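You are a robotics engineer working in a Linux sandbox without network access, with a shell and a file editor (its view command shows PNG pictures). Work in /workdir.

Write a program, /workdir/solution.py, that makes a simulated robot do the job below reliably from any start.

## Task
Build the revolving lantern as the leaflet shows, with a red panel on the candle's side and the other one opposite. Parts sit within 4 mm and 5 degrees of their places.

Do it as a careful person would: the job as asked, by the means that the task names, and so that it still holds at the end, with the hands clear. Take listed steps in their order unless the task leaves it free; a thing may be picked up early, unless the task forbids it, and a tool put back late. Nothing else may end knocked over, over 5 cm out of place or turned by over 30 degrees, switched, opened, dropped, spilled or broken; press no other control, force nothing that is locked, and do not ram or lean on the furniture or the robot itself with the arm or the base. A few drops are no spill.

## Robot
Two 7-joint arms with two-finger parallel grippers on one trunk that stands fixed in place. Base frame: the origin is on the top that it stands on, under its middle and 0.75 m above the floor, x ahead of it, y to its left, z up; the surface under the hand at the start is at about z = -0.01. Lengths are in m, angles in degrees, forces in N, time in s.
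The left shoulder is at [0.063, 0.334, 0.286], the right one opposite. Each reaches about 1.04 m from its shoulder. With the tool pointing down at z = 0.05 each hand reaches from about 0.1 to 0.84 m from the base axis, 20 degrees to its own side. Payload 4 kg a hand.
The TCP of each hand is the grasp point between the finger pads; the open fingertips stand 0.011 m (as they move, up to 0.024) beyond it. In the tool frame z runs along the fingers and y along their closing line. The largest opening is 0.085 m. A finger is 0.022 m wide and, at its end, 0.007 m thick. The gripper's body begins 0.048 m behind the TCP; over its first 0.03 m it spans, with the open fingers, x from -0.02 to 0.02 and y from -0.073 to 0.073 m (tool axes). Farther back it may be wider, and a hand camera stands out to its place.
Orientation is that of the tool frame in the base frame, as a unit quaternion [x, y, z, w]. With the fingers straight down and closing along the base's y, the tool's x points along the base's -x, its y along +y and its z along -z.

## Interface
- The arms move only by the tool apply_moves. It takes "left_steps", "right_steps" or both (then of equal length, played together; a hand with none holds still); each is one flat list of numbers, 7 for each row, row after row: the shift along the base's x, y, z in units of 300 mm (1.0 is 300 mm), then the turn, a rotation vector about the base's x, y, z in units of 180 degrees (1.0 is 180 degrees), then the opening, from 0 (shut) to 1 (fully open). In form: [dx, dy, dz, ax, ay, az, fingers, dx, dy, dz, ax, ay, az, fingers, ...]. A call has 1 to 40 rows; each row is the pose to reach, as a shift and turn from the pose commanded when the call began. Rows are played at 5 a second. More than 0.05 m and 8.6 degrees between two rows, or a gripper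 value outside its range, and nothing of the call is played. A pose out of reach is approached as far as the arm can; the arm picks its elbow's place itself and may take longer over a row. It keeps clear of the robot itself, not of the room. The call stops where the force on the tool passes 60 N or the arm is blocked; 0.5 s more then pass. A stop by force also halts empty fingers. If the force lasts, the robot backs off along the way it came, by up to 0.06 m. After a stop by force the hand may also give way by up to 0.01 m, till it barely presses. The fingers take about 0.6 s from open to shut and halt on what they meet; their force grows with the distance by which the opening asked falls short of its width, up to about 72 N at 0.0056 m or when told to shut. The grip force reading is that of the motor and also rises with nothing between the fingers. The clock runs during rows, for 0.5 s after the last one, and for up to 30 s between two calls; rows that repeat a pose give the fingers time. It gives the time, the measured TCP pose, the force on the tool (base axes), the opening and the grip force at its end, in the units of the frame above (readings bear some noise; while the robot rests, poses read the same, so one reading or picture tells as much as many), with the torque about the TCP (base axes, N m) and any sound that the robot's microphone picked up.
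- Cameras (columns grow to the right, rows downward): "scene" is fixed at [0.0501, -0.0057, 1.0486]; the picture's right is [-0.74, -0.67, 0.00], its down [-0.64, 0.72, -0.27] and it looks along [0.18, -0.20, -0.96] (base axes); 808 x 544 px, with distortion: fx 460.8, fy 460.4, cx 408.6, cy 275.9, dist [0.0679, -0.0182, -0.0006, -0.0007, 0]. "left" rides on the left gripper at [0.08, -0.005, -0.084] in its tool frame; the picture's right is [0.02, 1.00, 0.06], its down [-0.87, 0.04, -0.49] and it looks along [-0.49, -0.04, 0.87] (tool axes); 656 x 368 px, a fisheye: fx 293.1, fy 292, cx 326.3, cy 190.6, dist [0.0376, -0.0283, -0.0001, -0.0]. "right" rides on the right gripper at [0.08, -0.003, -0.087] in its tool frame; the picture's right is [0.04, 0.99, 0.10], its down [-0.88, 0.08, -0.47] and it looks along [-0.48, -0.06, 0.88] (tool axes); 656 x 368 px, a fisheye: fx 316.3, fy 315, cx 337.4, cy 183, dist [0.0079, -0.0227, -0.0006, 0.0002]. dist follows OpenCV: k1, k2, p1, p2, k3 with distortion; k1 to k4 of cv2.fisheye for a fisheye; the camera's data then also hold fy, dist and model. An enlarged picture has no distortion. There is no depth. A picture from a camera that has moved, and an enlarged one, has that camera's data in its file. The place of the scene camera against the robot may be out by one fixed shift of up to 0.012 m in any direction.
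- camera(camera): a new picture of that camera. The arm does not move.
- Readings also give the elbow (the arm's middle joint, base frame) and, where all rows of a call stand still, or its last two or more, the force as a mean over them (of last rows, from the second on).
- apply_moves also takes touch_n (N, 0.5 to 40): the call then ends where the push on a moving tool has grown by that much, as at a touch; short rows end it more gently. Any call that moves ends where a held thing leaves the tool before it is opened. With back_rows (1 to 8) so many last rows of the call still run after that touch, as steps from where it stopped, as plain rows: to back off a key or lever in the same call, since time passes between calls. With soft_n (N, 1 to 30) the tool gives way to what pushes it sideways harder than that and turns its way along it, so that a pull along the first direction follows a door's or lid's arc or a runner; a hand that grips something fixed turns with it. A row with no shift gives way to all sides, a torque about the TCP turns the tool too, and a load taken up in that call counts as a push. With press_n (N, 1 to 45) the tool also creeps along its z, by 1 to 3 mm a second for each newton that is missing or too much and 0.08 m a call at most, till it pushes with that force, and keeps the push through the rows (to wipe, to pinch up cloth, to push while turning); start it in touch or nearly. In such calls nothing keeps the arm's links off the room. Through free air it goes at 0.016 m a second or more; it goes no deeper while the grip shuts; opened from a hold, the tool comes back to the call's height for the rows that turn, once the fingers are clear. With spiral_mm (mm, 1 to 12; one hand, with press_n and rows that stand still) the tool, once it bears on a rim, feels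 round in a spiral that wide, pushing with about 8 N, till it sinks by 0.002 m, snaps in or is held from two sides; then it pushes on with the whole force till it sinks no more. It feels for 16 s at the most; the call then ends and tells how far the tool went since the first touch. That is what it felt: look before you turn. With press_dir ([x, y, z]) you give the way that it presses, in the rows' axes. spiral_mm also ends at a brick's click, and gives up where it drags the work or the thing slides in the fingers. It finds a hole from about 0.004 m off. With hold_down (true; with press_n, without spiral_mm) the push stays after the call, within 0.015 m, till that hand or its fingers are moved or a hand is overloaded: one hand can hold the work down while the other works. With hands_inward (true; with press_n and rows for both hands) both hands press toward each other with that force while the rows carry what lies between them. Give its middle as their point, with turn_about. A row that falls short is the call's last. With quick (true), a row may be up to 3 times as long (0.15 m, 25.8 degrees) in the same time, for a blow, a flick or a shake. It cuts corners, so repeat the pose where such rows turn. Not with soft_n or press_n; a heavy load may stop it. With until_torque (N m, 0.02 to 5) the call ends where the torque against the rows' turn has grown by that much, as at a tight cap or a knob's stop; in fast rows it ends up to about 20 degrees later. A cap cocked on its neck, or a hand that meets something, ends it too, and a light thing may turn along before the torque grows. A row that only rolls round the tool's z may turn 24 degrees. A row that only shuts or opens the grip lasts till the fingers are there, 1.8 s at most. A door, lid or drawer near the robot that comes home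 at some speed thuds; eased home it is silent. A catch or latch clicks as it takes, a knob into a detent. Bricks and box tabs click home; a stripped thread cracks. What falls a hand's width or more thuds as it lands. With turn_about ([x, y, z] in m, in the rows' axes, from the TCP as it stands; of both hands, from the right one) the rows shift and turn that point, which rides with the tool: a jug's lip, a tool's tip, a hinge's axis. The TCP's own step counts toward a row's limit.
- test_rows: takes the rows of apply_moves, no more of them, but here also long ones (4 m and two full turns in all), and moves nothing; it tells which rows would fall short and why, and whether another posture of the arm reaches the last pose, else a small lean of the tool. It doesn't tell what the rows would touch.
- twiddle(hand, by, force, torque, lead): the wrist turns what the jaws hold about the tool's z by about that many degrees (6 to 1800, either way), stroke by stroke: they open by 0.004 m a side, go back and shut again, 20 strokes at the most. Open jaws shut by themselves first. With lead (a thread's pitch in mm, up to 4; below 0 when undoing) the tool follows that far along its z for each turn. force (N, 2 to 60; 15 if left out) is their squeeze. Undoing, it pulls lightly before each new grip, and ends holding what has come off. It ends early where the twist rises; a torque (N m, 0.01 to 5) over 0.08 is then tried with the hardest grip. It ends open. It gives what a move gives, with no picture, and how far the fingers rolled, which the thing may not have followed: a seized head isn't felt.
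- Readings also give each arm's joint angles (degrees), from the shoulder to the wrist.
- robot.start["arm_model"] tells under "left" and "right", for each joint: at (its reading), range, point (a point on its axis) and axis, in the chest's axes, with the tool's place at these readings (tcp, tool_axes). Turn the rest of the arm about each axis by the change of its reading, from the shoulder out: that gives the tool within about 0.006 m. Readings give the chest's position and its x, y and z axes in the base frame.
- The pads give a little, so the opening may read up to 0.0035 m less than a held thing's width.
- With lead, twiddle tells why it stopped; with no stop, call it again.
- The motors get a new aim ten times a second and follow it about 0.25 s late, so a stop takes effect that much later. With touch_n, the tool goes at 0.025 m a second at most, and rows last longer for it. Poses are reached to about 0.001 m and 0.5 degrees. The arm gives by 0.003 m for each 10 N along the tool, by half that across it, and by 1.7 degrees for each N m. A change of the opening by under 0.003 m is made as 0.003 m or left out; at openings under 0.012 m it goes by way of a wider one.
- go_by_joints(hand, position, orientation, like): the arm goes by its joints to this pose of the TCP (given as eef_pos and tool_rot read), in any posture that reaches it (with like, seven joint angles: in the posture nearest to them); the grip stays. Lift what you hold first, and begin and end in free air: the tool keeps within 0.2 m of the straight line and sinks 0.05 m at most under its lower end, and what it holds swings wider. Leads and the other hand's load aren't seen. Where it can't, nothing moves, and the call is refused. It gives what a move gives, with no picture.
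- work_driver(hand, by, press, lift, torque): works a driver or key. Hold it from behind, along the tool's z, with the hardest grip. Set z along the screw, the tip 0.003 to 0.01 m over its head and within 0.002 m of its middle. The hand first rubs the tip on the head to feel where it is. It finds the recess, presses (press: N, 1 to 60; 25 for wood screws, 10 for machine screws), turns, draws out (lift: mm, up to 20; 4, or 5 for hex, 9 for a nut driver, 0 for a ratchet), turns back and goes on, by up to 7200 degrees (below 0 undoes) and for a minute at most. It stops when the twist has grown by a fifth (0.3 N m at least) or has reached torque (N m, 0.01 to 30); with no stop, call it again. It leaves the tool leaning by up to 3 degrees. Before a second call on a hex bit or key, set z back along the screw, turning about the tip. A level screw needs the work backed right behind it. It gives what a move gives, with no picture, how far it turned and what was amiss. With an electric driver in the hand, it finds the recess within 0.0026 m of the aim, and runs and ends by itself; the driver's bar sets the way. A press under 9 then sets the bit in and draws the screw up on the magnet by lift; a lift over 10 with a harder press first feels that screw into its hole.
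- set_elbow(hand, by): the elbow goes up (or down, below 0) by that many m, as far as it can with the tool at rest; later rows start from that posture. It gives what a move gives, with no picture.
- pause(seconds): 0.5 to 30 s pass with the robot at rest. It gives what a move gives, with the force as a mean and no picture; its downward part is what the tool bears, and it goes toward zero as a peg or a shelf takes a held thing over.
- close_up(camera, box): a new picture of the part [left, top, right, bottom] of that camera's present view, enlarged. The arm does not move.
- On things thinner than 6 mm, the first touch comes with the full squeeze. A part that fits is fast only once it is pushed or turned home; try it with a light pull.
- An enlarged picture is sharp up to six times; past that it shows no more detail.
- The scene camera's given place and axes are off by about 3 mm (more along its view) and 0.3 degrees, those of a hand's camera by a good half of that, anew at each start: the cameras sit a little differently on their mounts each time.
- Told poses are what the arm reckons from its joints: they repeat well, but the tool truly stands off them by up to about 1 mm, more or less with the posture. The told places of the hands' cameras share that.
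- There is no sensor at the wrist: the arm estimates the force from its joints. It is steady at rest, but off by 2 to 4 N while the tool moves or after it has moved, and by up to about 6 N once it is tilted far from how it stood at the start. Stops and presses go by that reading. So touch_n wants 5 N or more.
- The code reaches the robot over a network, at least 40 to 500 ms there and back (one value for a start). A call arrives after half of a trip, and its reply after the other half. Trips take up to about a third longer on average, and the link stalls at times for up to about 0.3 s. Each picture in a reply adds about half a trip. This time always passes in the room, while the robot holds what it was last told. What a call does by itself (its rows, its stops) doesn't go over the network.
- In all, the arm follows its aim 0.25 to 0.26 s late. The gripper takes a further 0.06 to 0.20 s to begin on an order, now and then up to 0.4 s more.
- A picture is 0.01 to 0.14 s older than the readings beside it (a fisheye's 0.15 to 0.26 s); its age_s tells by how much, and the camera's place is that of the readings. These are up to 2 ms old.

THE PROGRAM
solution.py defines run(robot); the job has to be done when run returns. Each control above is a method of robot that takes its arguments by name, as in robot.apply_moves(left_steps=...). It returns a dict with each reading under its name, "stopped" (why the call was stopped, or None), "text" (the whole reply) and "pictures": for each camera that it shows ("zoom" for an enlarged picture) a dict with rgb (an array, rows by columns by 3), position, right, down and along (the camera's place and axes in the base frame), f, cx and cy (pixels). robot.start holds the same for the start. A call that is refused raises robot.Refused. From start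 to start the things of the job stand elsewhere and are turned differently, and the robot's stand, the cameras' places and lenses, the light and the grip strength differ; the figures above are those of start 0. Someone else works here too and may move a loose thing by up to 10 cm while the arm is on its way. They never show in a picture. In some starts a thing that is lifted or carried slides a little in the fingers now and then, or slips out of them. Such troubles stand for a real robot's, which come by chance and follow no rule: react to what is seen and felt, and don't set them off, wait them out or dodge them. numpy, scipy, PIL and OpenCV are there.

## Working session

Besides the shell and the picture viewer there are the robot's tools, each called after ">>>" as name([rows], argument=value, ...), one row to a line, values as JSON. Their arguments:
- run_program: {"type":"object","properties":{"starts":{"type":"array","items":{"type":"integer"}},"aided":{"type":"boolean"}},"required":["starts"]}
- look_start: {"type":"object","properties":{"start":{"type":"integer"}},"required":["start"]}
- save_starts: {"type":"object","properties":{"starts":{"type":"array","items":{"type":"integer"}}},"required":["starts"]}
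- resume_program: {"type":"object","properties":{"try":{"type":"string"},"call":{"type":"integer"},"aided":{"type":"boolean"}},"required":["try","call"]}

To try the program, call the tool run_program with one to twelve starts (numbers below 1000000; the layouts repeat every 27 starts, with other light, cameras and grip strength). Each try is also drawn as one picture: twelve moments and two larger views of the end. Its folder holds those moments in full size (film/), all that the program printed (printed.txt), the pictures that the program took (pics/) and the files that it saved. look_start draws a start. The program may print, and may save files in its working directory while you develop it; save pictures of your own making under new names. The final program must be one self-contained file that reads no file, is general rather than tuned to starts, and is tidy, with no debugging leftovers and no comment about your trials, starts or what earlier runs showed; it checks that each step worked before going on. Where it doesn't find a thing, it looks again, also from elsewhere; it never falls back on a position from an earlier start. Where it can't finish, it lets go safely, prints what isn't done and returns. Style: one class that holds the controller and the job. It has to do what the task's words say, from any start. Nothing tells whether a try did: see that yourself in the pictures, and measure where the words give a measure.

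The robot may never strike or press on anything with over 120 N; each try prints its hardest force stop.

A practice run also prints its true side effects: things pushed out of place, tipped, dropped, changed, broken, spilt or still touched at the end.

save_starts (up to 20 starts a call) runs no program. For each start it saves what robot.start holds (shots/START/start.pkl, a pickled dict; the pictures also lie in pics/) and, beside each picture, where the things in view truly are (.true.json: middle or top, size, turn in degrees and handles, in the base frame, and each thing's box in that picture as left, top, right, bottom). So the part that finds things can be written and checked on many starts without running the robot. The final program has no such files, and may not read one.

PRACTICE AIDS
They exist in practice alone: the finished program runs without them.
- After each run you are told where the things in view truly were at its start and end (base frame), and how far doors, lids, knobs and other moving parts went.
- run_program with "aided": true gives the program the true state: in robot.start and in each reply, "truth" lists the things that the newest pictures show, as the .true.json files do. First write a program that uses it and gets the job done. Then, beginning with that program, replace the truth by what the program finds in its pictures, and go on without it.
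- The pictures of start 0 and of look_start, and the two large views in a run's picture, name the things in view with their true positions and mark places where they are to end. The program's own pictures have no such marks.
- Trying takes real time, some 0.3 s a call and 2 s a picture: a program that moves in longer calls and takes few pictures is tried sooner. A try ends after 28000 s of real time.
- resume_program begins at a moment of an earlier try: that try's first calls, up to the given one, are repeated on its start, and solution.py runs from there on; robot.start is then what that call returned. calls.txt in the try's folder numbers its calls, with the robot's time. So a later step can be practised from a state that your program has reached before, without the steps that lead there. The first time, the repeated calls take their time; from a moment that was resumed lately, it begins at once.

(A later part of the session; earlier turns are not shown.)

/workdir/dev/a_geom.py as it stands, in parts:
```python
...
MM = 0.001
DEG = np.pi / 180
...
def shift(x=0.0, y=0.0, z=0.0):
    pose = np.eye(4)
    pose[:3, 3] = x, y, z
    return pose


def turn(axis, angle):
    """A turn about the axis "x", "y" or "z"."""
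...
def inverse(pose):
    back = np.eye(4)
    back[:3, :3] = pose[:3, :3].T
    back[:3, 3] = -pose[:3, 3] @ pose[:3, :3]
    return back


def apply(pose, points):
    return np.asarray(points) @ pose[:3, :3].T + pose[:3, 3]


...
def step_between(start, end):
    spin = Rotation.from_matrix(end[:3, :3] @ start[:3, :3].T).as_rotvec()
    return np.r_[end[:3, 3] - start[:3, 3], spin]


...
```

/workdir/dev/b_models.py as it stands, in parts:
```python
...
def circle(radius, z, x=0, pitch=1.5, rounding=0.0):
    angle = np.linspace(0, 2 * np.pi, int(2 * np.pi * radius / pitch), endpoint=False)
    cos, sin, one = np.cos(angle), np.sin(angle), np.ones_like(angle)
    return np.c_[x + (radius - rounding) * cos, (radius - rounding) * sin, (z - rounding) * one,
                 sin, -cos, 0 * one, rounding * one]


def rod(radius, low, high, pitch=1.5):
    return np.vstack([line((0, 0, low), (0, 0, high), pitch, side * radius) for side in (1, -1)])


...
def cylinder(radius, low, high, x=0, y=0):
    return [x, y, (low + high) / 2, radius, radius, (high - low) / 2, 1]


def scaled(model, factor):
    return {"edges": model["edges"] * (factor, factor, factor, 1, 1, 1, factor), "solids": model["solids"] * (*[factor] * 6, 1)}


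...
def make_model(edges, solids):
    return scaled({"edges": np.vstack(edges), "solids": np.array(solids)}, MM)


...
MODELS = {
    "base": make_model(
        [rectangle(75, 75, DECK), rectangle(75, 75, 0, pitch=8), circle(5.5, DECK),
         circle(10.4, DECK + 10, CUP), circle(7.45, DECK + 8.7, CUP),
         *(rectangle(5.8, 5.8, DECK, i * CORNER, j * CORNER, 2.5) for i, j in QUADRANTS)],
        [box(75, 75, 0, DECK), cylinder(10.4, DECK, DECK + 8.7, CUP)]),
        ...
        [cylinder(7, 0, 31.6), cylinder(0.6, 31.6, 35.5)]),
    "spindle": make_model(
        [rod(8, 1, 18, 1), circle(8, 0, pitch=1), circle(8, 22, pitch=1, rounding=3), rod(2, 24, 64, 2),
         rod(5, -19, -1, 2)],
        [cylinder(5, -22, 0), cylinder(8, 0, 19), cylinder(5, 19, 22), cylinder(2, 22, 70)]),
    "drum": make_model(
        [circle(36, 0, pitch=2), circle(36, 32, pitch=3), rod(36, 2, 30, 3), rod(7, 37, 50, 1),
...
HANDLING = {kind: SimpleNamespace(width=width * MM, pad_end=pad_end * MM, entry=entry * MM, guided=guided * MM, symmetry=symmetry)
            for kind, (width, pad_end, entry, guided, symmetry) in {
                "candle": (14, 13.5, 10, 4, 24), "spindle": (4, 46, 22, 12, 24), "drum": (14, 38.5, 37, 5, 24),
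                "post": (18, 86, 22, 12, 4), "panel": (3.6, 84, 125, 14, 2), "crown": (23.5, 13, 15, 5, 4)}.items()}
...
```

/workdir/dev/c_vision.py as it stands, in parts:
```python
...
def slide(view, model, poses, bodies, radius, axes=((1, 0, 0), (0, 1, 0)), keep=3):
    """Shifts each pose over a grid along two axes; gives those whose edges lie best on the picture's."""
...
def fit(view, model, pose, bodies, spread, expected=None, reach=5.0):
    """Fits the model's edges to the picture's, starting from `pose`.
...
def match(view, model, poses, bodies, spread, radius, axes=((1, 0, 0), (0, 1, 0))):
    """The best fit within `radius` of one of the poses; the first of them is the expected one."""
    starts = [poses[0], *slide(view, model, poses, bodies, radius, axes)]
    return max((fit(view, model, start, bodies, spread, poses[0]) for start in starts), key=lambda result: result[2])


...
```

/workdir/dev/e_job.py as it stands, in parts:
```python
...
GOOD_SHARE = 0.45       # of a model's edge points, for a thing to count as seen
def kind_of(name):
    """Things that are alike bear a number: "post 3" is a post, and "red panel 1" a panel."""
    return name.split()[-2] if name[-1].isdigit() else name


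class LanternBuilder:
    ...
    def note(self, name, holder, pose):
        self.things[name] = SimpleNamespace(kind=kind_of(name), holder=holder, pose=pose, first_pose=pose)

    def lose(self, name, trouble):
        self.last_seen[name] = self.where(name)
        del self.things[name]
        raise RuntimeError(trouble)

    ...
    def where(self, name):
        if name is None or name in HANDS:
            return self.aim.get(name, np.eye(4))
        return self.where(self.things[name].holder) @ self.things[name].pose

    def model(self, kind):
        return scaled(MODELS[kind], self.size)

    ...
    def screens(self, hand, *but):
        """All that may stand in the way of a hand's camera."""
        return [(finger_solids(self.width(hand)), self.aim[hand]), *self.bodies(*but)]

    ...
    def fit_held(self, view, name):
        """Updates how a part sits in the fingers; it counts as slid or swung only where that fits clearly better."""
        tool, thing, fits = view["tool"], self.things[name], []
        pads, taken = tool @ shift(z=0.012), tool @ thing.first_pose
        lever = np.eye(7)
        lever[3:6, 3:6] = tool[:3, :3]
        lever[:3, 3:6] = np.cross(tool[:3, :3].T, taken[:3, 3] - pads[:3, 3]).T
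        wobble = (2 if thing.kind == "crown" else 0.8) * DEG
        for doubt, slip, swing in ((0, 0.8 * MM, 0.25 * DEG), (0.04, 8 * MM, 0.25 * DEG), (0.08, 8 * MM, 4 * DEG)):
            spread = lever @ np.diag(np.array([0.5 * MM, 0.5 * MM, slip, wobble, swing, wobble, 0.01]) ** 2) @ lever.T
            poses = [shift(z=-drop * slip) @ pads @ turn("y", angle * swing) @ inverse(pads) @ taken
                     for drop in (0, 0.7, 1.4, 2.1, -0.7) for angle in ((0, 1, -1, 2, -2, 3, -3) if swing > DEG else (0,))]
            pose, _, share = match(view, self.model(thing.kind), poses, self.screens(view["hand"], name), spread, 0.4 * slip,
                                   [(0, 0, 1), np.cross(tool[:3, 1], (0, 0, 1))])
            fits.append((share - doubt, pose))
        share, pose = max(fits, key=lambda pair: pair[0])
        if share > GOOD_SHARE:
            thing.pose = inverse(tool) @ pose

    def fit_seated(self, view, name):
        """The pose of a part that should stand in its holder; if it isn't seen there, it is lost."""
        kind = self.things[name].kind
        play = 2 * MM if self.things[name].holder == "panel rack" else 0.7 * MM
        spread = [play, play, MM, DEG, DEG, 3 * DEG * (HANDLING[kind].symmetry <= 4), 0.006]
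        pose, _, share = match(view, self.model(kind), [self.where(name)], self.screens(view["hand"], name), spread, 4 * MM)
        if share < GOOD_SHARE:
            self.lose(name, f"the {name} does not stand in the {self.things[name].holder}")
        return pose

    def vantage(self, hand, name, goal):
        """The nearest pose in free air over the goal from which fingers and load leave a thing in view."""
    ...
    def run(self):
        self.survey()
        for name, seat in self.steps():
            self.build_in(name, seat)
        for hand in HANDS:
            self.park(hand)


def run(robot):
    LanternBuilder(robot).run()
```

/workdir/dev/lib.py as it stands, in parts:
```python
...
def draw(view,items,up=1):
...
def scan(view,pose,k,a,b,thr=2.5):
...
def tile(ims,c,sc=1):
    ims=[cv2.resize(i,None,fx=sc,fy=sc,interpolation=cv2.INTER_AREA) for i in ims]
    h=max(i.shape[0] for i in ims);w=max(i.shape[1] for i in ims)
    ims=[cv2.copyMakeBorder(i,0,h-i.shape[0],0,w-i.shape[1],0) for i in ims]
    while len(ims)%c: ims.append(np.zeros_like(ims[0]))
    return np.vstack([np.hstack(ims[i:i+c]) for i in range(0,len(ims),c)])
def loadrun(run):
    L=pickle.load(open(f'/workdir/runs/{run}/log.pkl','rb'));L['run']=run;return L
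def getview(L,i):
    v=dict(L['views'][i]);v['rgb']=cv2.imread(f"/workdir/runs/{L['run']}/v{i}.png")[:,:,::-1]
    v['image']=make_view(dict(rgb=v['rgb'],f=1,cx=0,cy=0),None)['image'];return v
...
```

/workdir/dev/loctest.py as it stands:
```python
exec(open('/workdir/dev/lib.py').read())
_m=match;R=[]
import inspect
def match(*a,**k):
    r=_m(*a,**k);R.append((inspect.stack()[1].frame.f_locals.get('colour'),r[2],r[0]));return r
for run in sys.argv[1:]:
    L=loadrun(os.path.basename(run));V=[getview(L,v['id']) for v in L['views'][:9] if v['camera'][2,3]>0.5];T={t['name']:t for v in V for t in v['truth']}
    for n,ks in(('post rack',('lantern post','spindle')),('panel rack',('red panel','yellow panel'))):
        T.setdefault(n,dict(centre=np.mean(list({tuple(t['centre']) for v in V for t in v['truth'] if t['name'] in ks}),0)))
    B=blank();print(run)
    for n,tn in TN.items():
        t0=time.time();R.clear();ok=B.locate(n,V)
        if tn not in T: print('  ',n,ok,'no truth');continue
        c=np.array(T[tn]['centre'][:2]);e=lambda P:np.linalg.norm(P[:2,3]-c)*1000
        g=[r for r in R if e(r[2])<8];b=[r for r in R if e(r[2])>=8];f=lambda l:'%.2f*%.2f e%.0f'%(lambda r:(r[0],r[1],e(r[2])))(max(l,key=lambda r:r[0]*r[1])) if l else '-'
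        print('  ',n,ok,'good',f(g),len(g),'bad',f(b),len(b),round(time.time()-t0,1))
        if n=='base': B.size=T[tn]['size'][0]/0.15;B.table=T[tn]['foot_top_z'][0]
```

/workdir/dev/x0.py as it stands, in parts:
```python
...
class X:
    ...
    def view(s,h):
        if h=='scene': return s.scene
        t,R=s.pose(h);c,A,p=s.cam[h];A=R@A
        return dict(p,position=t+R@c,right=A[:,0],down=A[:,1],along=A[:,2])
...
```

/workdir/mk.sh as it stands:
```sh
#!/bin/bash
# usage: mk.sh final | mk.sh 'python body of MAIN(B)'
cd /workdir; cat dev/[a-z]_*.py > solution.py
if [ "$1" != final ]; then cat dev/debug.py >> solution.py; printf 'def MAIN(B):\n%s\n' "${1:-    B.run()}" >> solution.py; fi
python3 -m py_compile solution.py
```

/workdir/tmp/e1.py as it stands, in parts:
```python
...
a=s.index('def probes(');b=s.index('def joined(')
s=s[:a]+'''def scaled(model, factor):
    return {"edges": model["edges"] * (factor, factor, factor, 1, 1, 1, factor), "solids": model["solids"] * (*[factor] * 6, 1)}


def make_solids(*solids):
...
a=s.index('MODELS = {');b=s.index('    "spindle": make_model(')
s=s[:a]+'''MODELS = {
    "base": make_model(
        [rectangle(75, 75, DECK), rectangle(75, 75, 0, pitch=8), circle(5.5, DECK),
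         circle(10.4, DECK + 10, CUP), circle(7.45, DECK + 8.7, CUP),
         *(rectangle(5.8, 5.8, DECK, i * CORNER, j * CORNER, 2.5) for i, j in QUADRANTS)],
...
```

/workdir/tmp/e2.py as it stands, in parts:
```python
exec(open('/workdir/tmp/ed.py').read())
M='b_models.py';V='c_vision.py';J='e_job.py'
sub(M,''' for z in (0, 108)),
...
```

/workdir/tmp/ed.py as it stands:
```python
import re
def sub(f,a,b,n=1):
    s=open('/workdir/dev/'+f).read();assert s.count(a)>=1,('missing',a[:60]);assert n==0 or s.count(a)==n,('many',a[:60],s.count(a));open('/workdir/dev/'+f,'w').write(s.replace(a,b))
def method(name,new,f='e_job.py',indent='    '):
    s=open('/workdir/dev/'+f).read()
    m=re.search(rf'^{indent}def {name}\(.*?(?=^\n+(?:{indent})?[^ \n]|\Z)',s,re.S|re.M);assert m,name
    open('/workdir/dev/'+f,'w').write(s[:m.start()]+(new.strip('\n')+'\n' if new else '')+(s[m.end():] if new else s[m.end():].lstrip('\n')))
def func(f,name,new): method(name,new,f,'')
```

View /workdir/tmp/a.png

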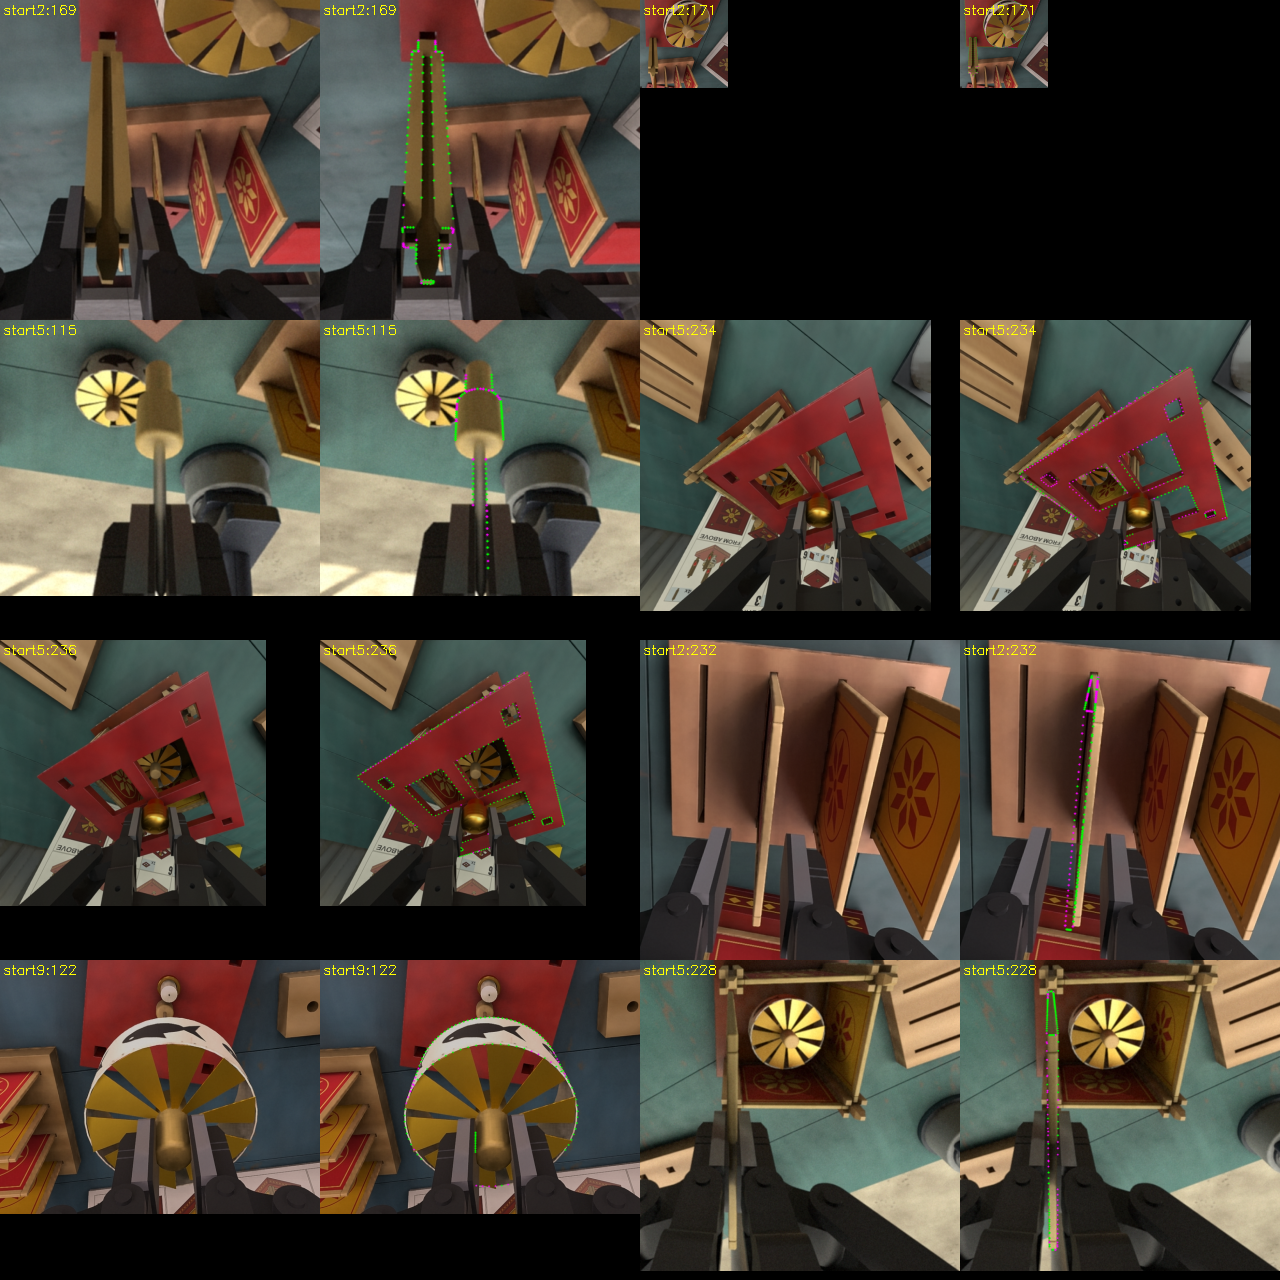

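```bash
cd /workdir && cat > tmp/e3.py <<'E'
exec(open('/workdir/tmp/ed.py').read())
M='b_models.py';V='c_vision.py';J='e_job.py'
sub(M,'rod(5, -19, -1, 2)],','rod(5, -20, -1, 1.5), circle(5, -22, pitch=0.8)],')
sub(J,'''            poses = [shift(z=-drop * slip) @ pads @ turn("y", angle * swing) @ inverse(pads) @ taken
                     for drop in (0, 0.7, 1.4, 2.1, -0.7) for angle in ((0, 1, -1, 2, -2, 3, -3) if swing > DEG else (0,))]
''','''            turns = itertools.product((0, 0.7, -0.7, 1.5, -1.5, 2.5, -2.5), (0, 1.5, -1.5)) if swing > DEG else [(0, 0)]
            poses = [shift(z=-drop * slip) @ pads @ turn("y", y * swing) @ turn("x", x * wobble) @ inverse(pads) @ taken
                     for y, x in turns for drop in (0, 0.7, 1.4, 2.1, -0.7)]
''')
method('fit_seated','''
    def fit_seated(self, view, name):
        """The pose of a part that should stand in its holder; if it isn't seen there, it is lost."""
        thing = self.things[name]
        spread = [MM, MM, MM, 1.5 * DEG, 1.5 * DEG, 3 * DEG * (HANDLING[thing.kind].symmetry <= 4), 0.006]
        poses = [self.where(name) @ turn("x", angle * DEG) for angle in (0, 1, -1, 2, -2)]
        pose, _, share = match(view, self.model(thing.kind), poses, self.screens(view["hand"], name), spread, 3 * MM)
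        if share < GOOD_SHARE:
            self.lose(name, f"the {name} does not stand in the {thing.holder}")
        return pose
''')
E
python3 tmp/e3.py; python3 dev/replay.py fit_held runs/016* > tmp/o1 & python3 dev/replay.py fit_seated runs/016*; wait; grep -E "spindle|crown" tmp/o1; python3 dev/loctest.py runs/016_start[135] | grep -E "rack|candle"; ./mk.sh
```

```text
16_start2 117 spindle 0.60 was 0.62
16_start2 136 spindle 0.07 was 0.04
16_start2 138 spindle 0.13 was 0.16
16_start2 223 red panel 2 0.60 was 0.53
16_start2 232 red panel 1 0.55 was 0.60
candle 6 [0.89 0.88] [0.04 0.05]
spindle 15 [0.85 0.86] [0.28 0.28]
drum 5 [0.84 0.83] [0.01 0.01]
post 44 [0.91 0.91] [0.05 0.04]
panel 40 [0.92 0.87] [0.11 0.13]
crown 4 [0.85 0.84] [0.03 0.03]
16_start1 116 spindle 0.60 0.66 0.82 [ 3.  -0.1 -1.2 -2.9]
16_start1 118 spindle 0.63 0.63 0.75 [ 3.3 -0.  -1.5 -3.1]
16_start1 120 spindle 0.60 0.62 0.78 [ 2.8 -0.1 -1.1 -2.7]
16_start1 122 spindle 0.65 0.65 0.79 [ 3.2 -0.  -1.5 -3. ]
16_start1 124 spindle 0.62 0.64 0.82 [ 2.7  0.2 -1.  -2.6]
16_start1 126 spindle 0.65 0.65 0.76 [ 3.2  0.1 -1.5 -2.9]
16_start1 128 spindle 0.62 0.63 0.81 [ 2.8  0.2 -1.2 -2.7]
16_start1 130 spindle 0.61 0.61 0.77 [ 3.1  0.1 -1.4 -2.9]
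16_start1 132 spindle 0.56 0.59 0.78 [ 2.9  0.2 -1.3 -2.7]
16_start1 134 spindle 0.67 0.67 0.76 [ 2.6  0.1 -1.1 -2.4]
16_start1 136 spindle 0.59 0.64 0.77 [ 2.7  0.2 -1.1 -2.6]
16_start1 138 spindle 0.62 0.63 0.73 [ 3.3  0.2 -1.6 -3.1]
16_start2 144 spindle 0.64 0.64 0.75 [ 2.1 -0.1 -0.9 -2. ]
16_start2 146 spindle 0.68 0.69 0.88 [ 2.7 -0.1 -1.1 -2.4]
16_start3 139 spindle 0.67 0.65 0.86 [ 1.3 -0.2 -0.3 -1.6]
16_start3 141 spindle 0.70 0.70 0.84 [ 1.1 -0.2 -0.2 -1.3]
16_start4 113 spindle 0.74 0.75 0.92 [ 1.3 -0.5 -0.3 -1.5]
16_start5 115 spindle 0.38 0.57 0.66 [ 2.2 -0.   0.7 -2.1]
16_start5 117 spindle 0.54 0.57 0.71 [ 2.4 -0.2 -1.1 -2.2]
16_start5 234 crown 0.36 0.42 0.43 [0. 0. 0. 0.]
16_start5 236 crown 0.36 0.42 0.40 [0. 0. 0. 0.]
16_start9 114 spindle 0.70 0.71 0.89 [ 1.7 -0.1 -2.9 -1.8]
16_start9 116 spindle 0.51 0.52 0.58 [-0.3 -0.1 -0.3  0.1]
spindle 22 [ 0.78  2.69 -0.05 -1.1  -2.51] [0.08 0.94 0.21 0.77 0.86]
crown 8 [ 0.8   0.   -0.18  0.39  0.  ] [0.18 0.17 0.24 0.24 0.1 ]
   post rack True good 0.90*0.96 e1 3 bad 0.71*0.48 e296 2 1.2
   panel rack True good 1.00*0.93 e2 2 bad 1.00*0.60 e228 3 1.0
   candle True good 0.93*0.69 e2 2 bad 0.98*0.52 e11 8 1.2
   post rack True good 0.87*0.96 e1 3 bad 0.67*0.68 e16 2 1.3
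   panel rack True good 0.89*0.94 e2 2 bad 0.80*0.77 e244 3 1.0
   candle True good 0.99*0.90 e1 3 bad 0.80*0.65 e11 7 1.2
   post rack True good 0.94*0.96 e0 3 bad 0.64*0.67 e19 2 1.2
   panel rack True good 0.95*0.96 e2 3 bad 0.82*0.61 e491 2 0.9
   candle True good 0.96*0.92 e0 1 bad 1.00*0.51 e17 9 1.2
```

```bash
cd /workdir && python3 - <<'E'
exec(open('/workdir/tmp/ed.py').read())
sub('replay.py','''        else:
            m=f''','''        elif what=='fit_seated':
            B.note(n,None,f['p0'])
            try: B.fit_seated(v,n)
            except RuntimeError: pass
            sh=R[0][2];S.setdefault(kind_of(n),[]).append((sh,f['res'][2]))
            if sh<0.65: print(run[-9:],i,n,'%.2f was %.2f'%(sh,f['res'][2]))
        else:
            m=f''')
E
python3 dev/replay.py fit_seated runs/016*; cat > tmp/sp.py <<'E'
exec(open('/workdir/dev/lib.py').read())
L=loadrun('016_start2');ims=[]
for i in (142,143):
    f=L['fits'][i];v=getview(L,f['view']);s=v['size'];P=f['res'][0];print(apply(inverse(P),v['camera'][:3,3]))
    ims.append(draw(v,[(scaled(MODELS['spindle'],s),P,[])]))
    eye=apply(inverse(P),v['camera'][:3,3]);Q=P@turn('z',np.arctan2(eye[1],eye[0]))
    print(scan(v,Q,s,(0,0,-30),(0,0,80),4));print(scan(v,Q,s,(0,6.5,-10),(0,6.5,30),4))
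L=loadrun('016_start5')
for i in (234,236):
    f=L['fits'][i];v=getview(L,f['view']);P0=v['tool']@inverse(L['views'][77]['tool'])@L['fits'][236]['res'][0]
    P,k,sh=fit(v,f['model'],P0,f['args'][1],[.01]*3+[.1]*3+[0]);T=v['tool']@inverse(L['views'][76]['tool'])@L['fits'][234]['p0']
    print(sh,step_between(inverse(v['tool'])@T@shift(z=.028),inverse(v['tool'])@P@shift(z=.028))*([1000]*3+[57.3]*3),(inverse(v['tool'])@T@shift(z=.028))[:3,3])
cv2.imwrite('/workdir/tmp/a.png',tile(ims,2))
E
python3 tmp/sp.py
```

```text
16_start2 117 spindle 0.60 was 0.62
16_start2 128 spindle 0.62 was 0.65
16_start2 136 spindle 0.07 was 0.04
16_start2 138 spindle 0.15 was 0.16
candle 6 [0.89 0.88] [0.04 0.05]
spindle 15 [0.85 0.86] [0.27 0.28]
drum 5 [0.84 0.83] [0.02 0.01]
post 44 [0.91 0.91] [0.05 0.04]
panel 40 [0.92 0.87] [0.07 0.13]
crown 4 [0.85 0.84] [0.03 0.03]
[-0.326  0.001  0.073]
-24.92(15) -23.19(73) -2.62(4) -1.84(13) 18.60(23) 19.81(31) 20.60(15) 67.98(9) 68.67(9) 70.19(8) 77.27(97)
-1.07(44) 18.14(9) 19.49(20)
[-0.175  0.     0.077]
-24.15(43) -3.69(7) 15.53(4) 17.44(16) 18.87(4) 19.51(33) 20.66(16) 67.86(9) 68.34(8) 68.78(8) 69.73(7) 70.25(10) 73.95(80)
-2.18(32) 16.92(4) 18.33(16) 19.19(13) 20.47(6)
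0.8254778493575027 [ 3.503 -0.201  3.156 -1.258 -3.637  1.854] [-0.001 -0.     0.011]
0.8259316981540016 [ 3.47  -0.237  3.07  -1.263 -3.628  1.861] [-0.001 -0.     0.011]
```

View /workdir/tmp/a.png

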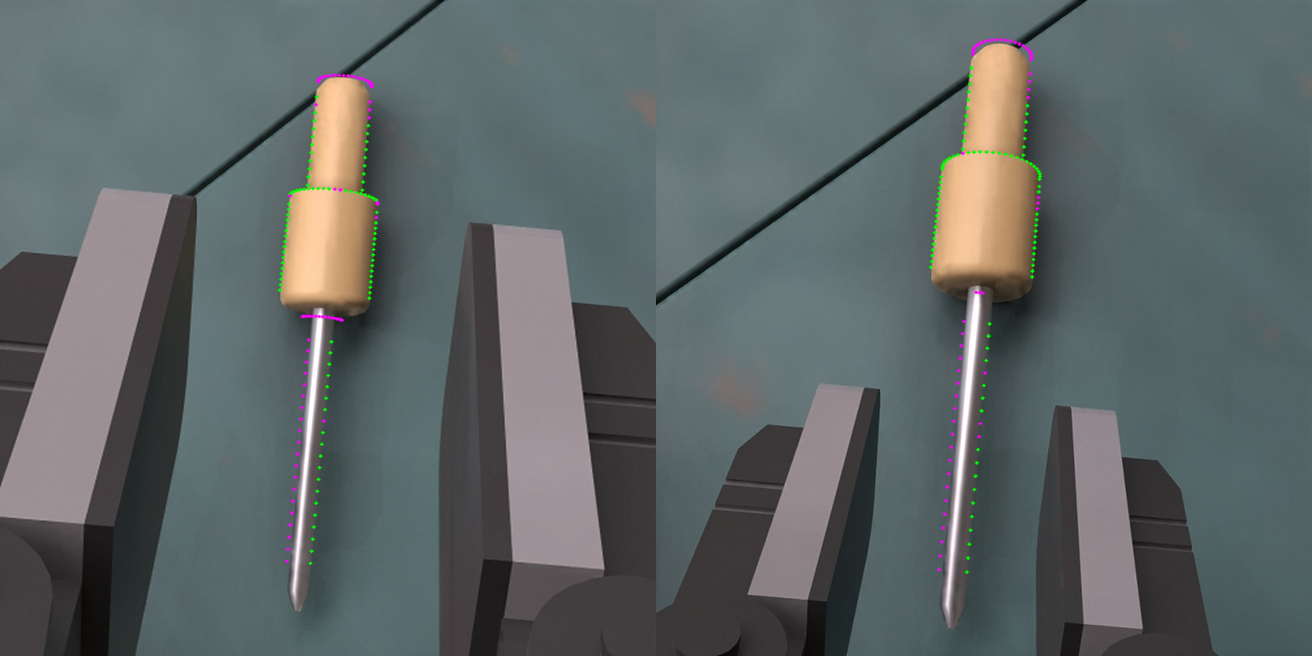

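```bash
cd /workdir && cat > tmp/sp2.py <<'E'
exec(open('/workdir/dev/lib.py').read())
F=[]
for r in sorted(glob.glob('runs/016*')):
    L=loadrun(os.path.basename(r));f=[f for f in L['fits'] if f['tag']=='fit_held' and f['name']=='spindle'][0];F.append((getview(L,f['view']),f))
for z,rr in itertools.product((-19.5,-20,-20.5,-21),(3.5,4)):
    m=make_model([rod(8,1,18,1),circle(8,0,pitch=1),rod(2,24,64,2),rod(5,-19,-1,1.5),circle(5,z,pitch=.8),circle(rr,-22,pitch=.8)],[cylinder(rr,-22,z),cylinder(5,z,0),cylinder(8,0,19),cylinder(5,19,22),cylinder(2,22,70)])
    o=[]
    for v,f in F:
        P,k,sh=match(v,scaled(m,v['size']),[f['p0']],f['args'][1],[.0007,.0007,.003,.005,.005,.005,.004],.003,[(0,0,1),(1,0,0)]);o.append(sh)
    print(z,rr,np.round(o,2),np.mean(o).round(3))
E
python3 tmp/sp2.py
```

```text
-19.5 3.5 [0.72 0.74 0.84 0.95 0.67 0.88] 0.802
-19.5 4 [0.7  0.66 0.85 0.94 0.6  0.87] 0.77
-20 3.5 [0.79 0.78 0.83 0.96 0.7  0.9 ] 0.826
-20 4 [0.74 0.72 0.83 0.96 0.67 0.91] 0.806
-20.5 3.5 [0.82 0.8  0.81 0.95 0.69 0.9 ] 0.828
-20.5 4 [0.81 0.77 0.81 0.95 0.73 0.91] 0.828
-21 3.5 [0.75 0.75 0.75 0.89 0.62 0.78] 0.754
-21 4 [0.78 0.74 0.75 0.89 0.64 0.78] 0.761
```

```bash
cd /workdir && cat > tmp/e4.py <<'E'
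exec(open('/workdir/tmp/ed.py').read())
M='b_models.py';V='c_vision.py';J='e_job.py'
s=open('/workdir/dev/'+M).read();a=s.index('    "spindle": make_model(');b=s.index('    "drum": make_model(')
open('/workdir/dev/'+M,'w').write(s[:a]+'''    "spindle": make_model(
        [rod(8, 1, 18, 1), circle(8, 0, pitch=1), rod(2, 24, 64, 2), rod(5, -19, -1),
         circle(5, -20.4, pitch=0.8), circle(3.6, -22, pitch=0.8)],
        [cylinder(3.6, -22, 0), cylinder(5, -20.4, 22), cylinder(8, 0, 19), cylinder(2, 22, 70)]),
'''+s[b:])
sub(V,'''    starts = [poses[0], *slide(view, model, poses, bodies, radius, axes)]
    return max((fit(view, model, start, bodies, spread, poses[0]) for start in starts), key=lambda result: result[2])''',
'''    starts = itertools.product([poses[0], *slide(view, model, poses, bodies, radius, axes)], (4, 12))
    return max((fit(view, model, start, bodies, spread, poses[0], reach) for start, reach in starts), key=lambda result: result[2])''')
E
python3 tmp/e4.py; python3 dev/replay.py fit_held runs/016_start[125] > tmp/o1 & python3 dev/replay.py fit_held runs/016_start[349]; wait; cat tmp/o1; ./mk.sh
```

```text
16_start4 222 red panel 1 0.65 0.73 0.72 [-0.  -0.6 -0.2 -0.1]
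16_start9 191 yellow panel 2 0.79 0.86 0.85 [-0.3 -0.1 -1.8  0.4]
16_start9 200 red panel 2 0.83 0.90 0.90 [-0.2 -0.4 -2.   0.3]
16_start9 202 red panel 2 0.86 0.91 0.92 [-0.2 -0.4 -1.4  0.3]
candle 6 [ 0.71  0.03 -0.07  0.23 -0.01] [0.04 0.27 0.14 0.22 0.02]
spindle 6 [ 0.88  0.59 -0.21  0.69 -0.15] [0.1  0.4  0.18 0.46 0.09]
drum 6 [ 0.77 -0.23 -0.07 -0.07  0.15] [0.04 0.3  0.17 0.33 0.04]
post 24 [ 0.79 -0.23 -0.07  0.01  0.08] [0.06 0.45 0.32 0.37 0.12]
panel 24 [ 0.79 -0.14 -0.39  0.04  0.07] [0.07 0.19 0.15 0.62 0.14]
crown 4 [ 0.8  -0.09 -0.44  0.39  0.05] [0.04 0.08 0.2  0.06 0.05]
16_start1 103 candle 0.58 0.59 0.63 [ 0.  -0.   0.7  0. ]
16_start2 169 post 1 0.52 0.77 0.77 [-0.1 -0.4 -4.   0. ]
16_start2 199 post 3 0.51 0.67 0.68 [-0.1 -0.3 -3.6  0. ]
16_start2 224 red panel 2 0.79 0.85 0.85 [-0.2 -0.2 -2.1  0.4]
16_start2 226 red panel 2 0.78 0.88 0.86 [-0.1 -0.3 -2.1  0.3]
16_start2 242 yellow panel 1 0.68 0.77 0.77 [ 0.6 -0.6 -1.6  0. ]
16_start5 190 post 4 0.77 0.81 0.89 [-1.6 -0.5 -0.1  0.9]
16_start5 199 red panel 2 0.49 0.82 0.82 [  0.2  -0.4 -12.3   0.1]
16_start5 201 red panel 2 0.60 0.81 0.81 [  0.2  -0.5 -12.2   0.1]
16_start5 228 yellow panel 2 0.67 0.67 0.80 [-2.2 -0.1 -3.   1.4]
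16_start5 234 crown 0.38 0.47 0.83 [ 1.1  0.6 -6.1 -3.6]
16_start5 236 crown 0.36 0.47 0.82 [ 1.1  0.5 -6.2 -3.6]
candle 10 [ 0.66 -0.05  0.06 -0.08  0.  ] [0.05 0.21 0.11 0.39 0.03]
spindle 16 [ 0.76  0.36  0.07  0.55 -0.06] [0.06 0.18 0.13 0.23 0.04]
drum 4 [ 0.82 -0.09 -0.16  0.14  0.04] [0.04 0.1  0.17 0.06 0.06]
post 18 [ 0.78 -0.08 -0.28 -0.01  0.02] [0.07 0.41 0.3  1.22 0.2 ]
panel 16 [ 0.83 -0.15 -0.17 -0.48  0.12] [0.06 0.61 0.23 3.97 0.35]
crown 4 [ 0.83  0.69  0.21 -2.69 -1.89] [0.03 0.41 0.35 3.39 1.71]
```

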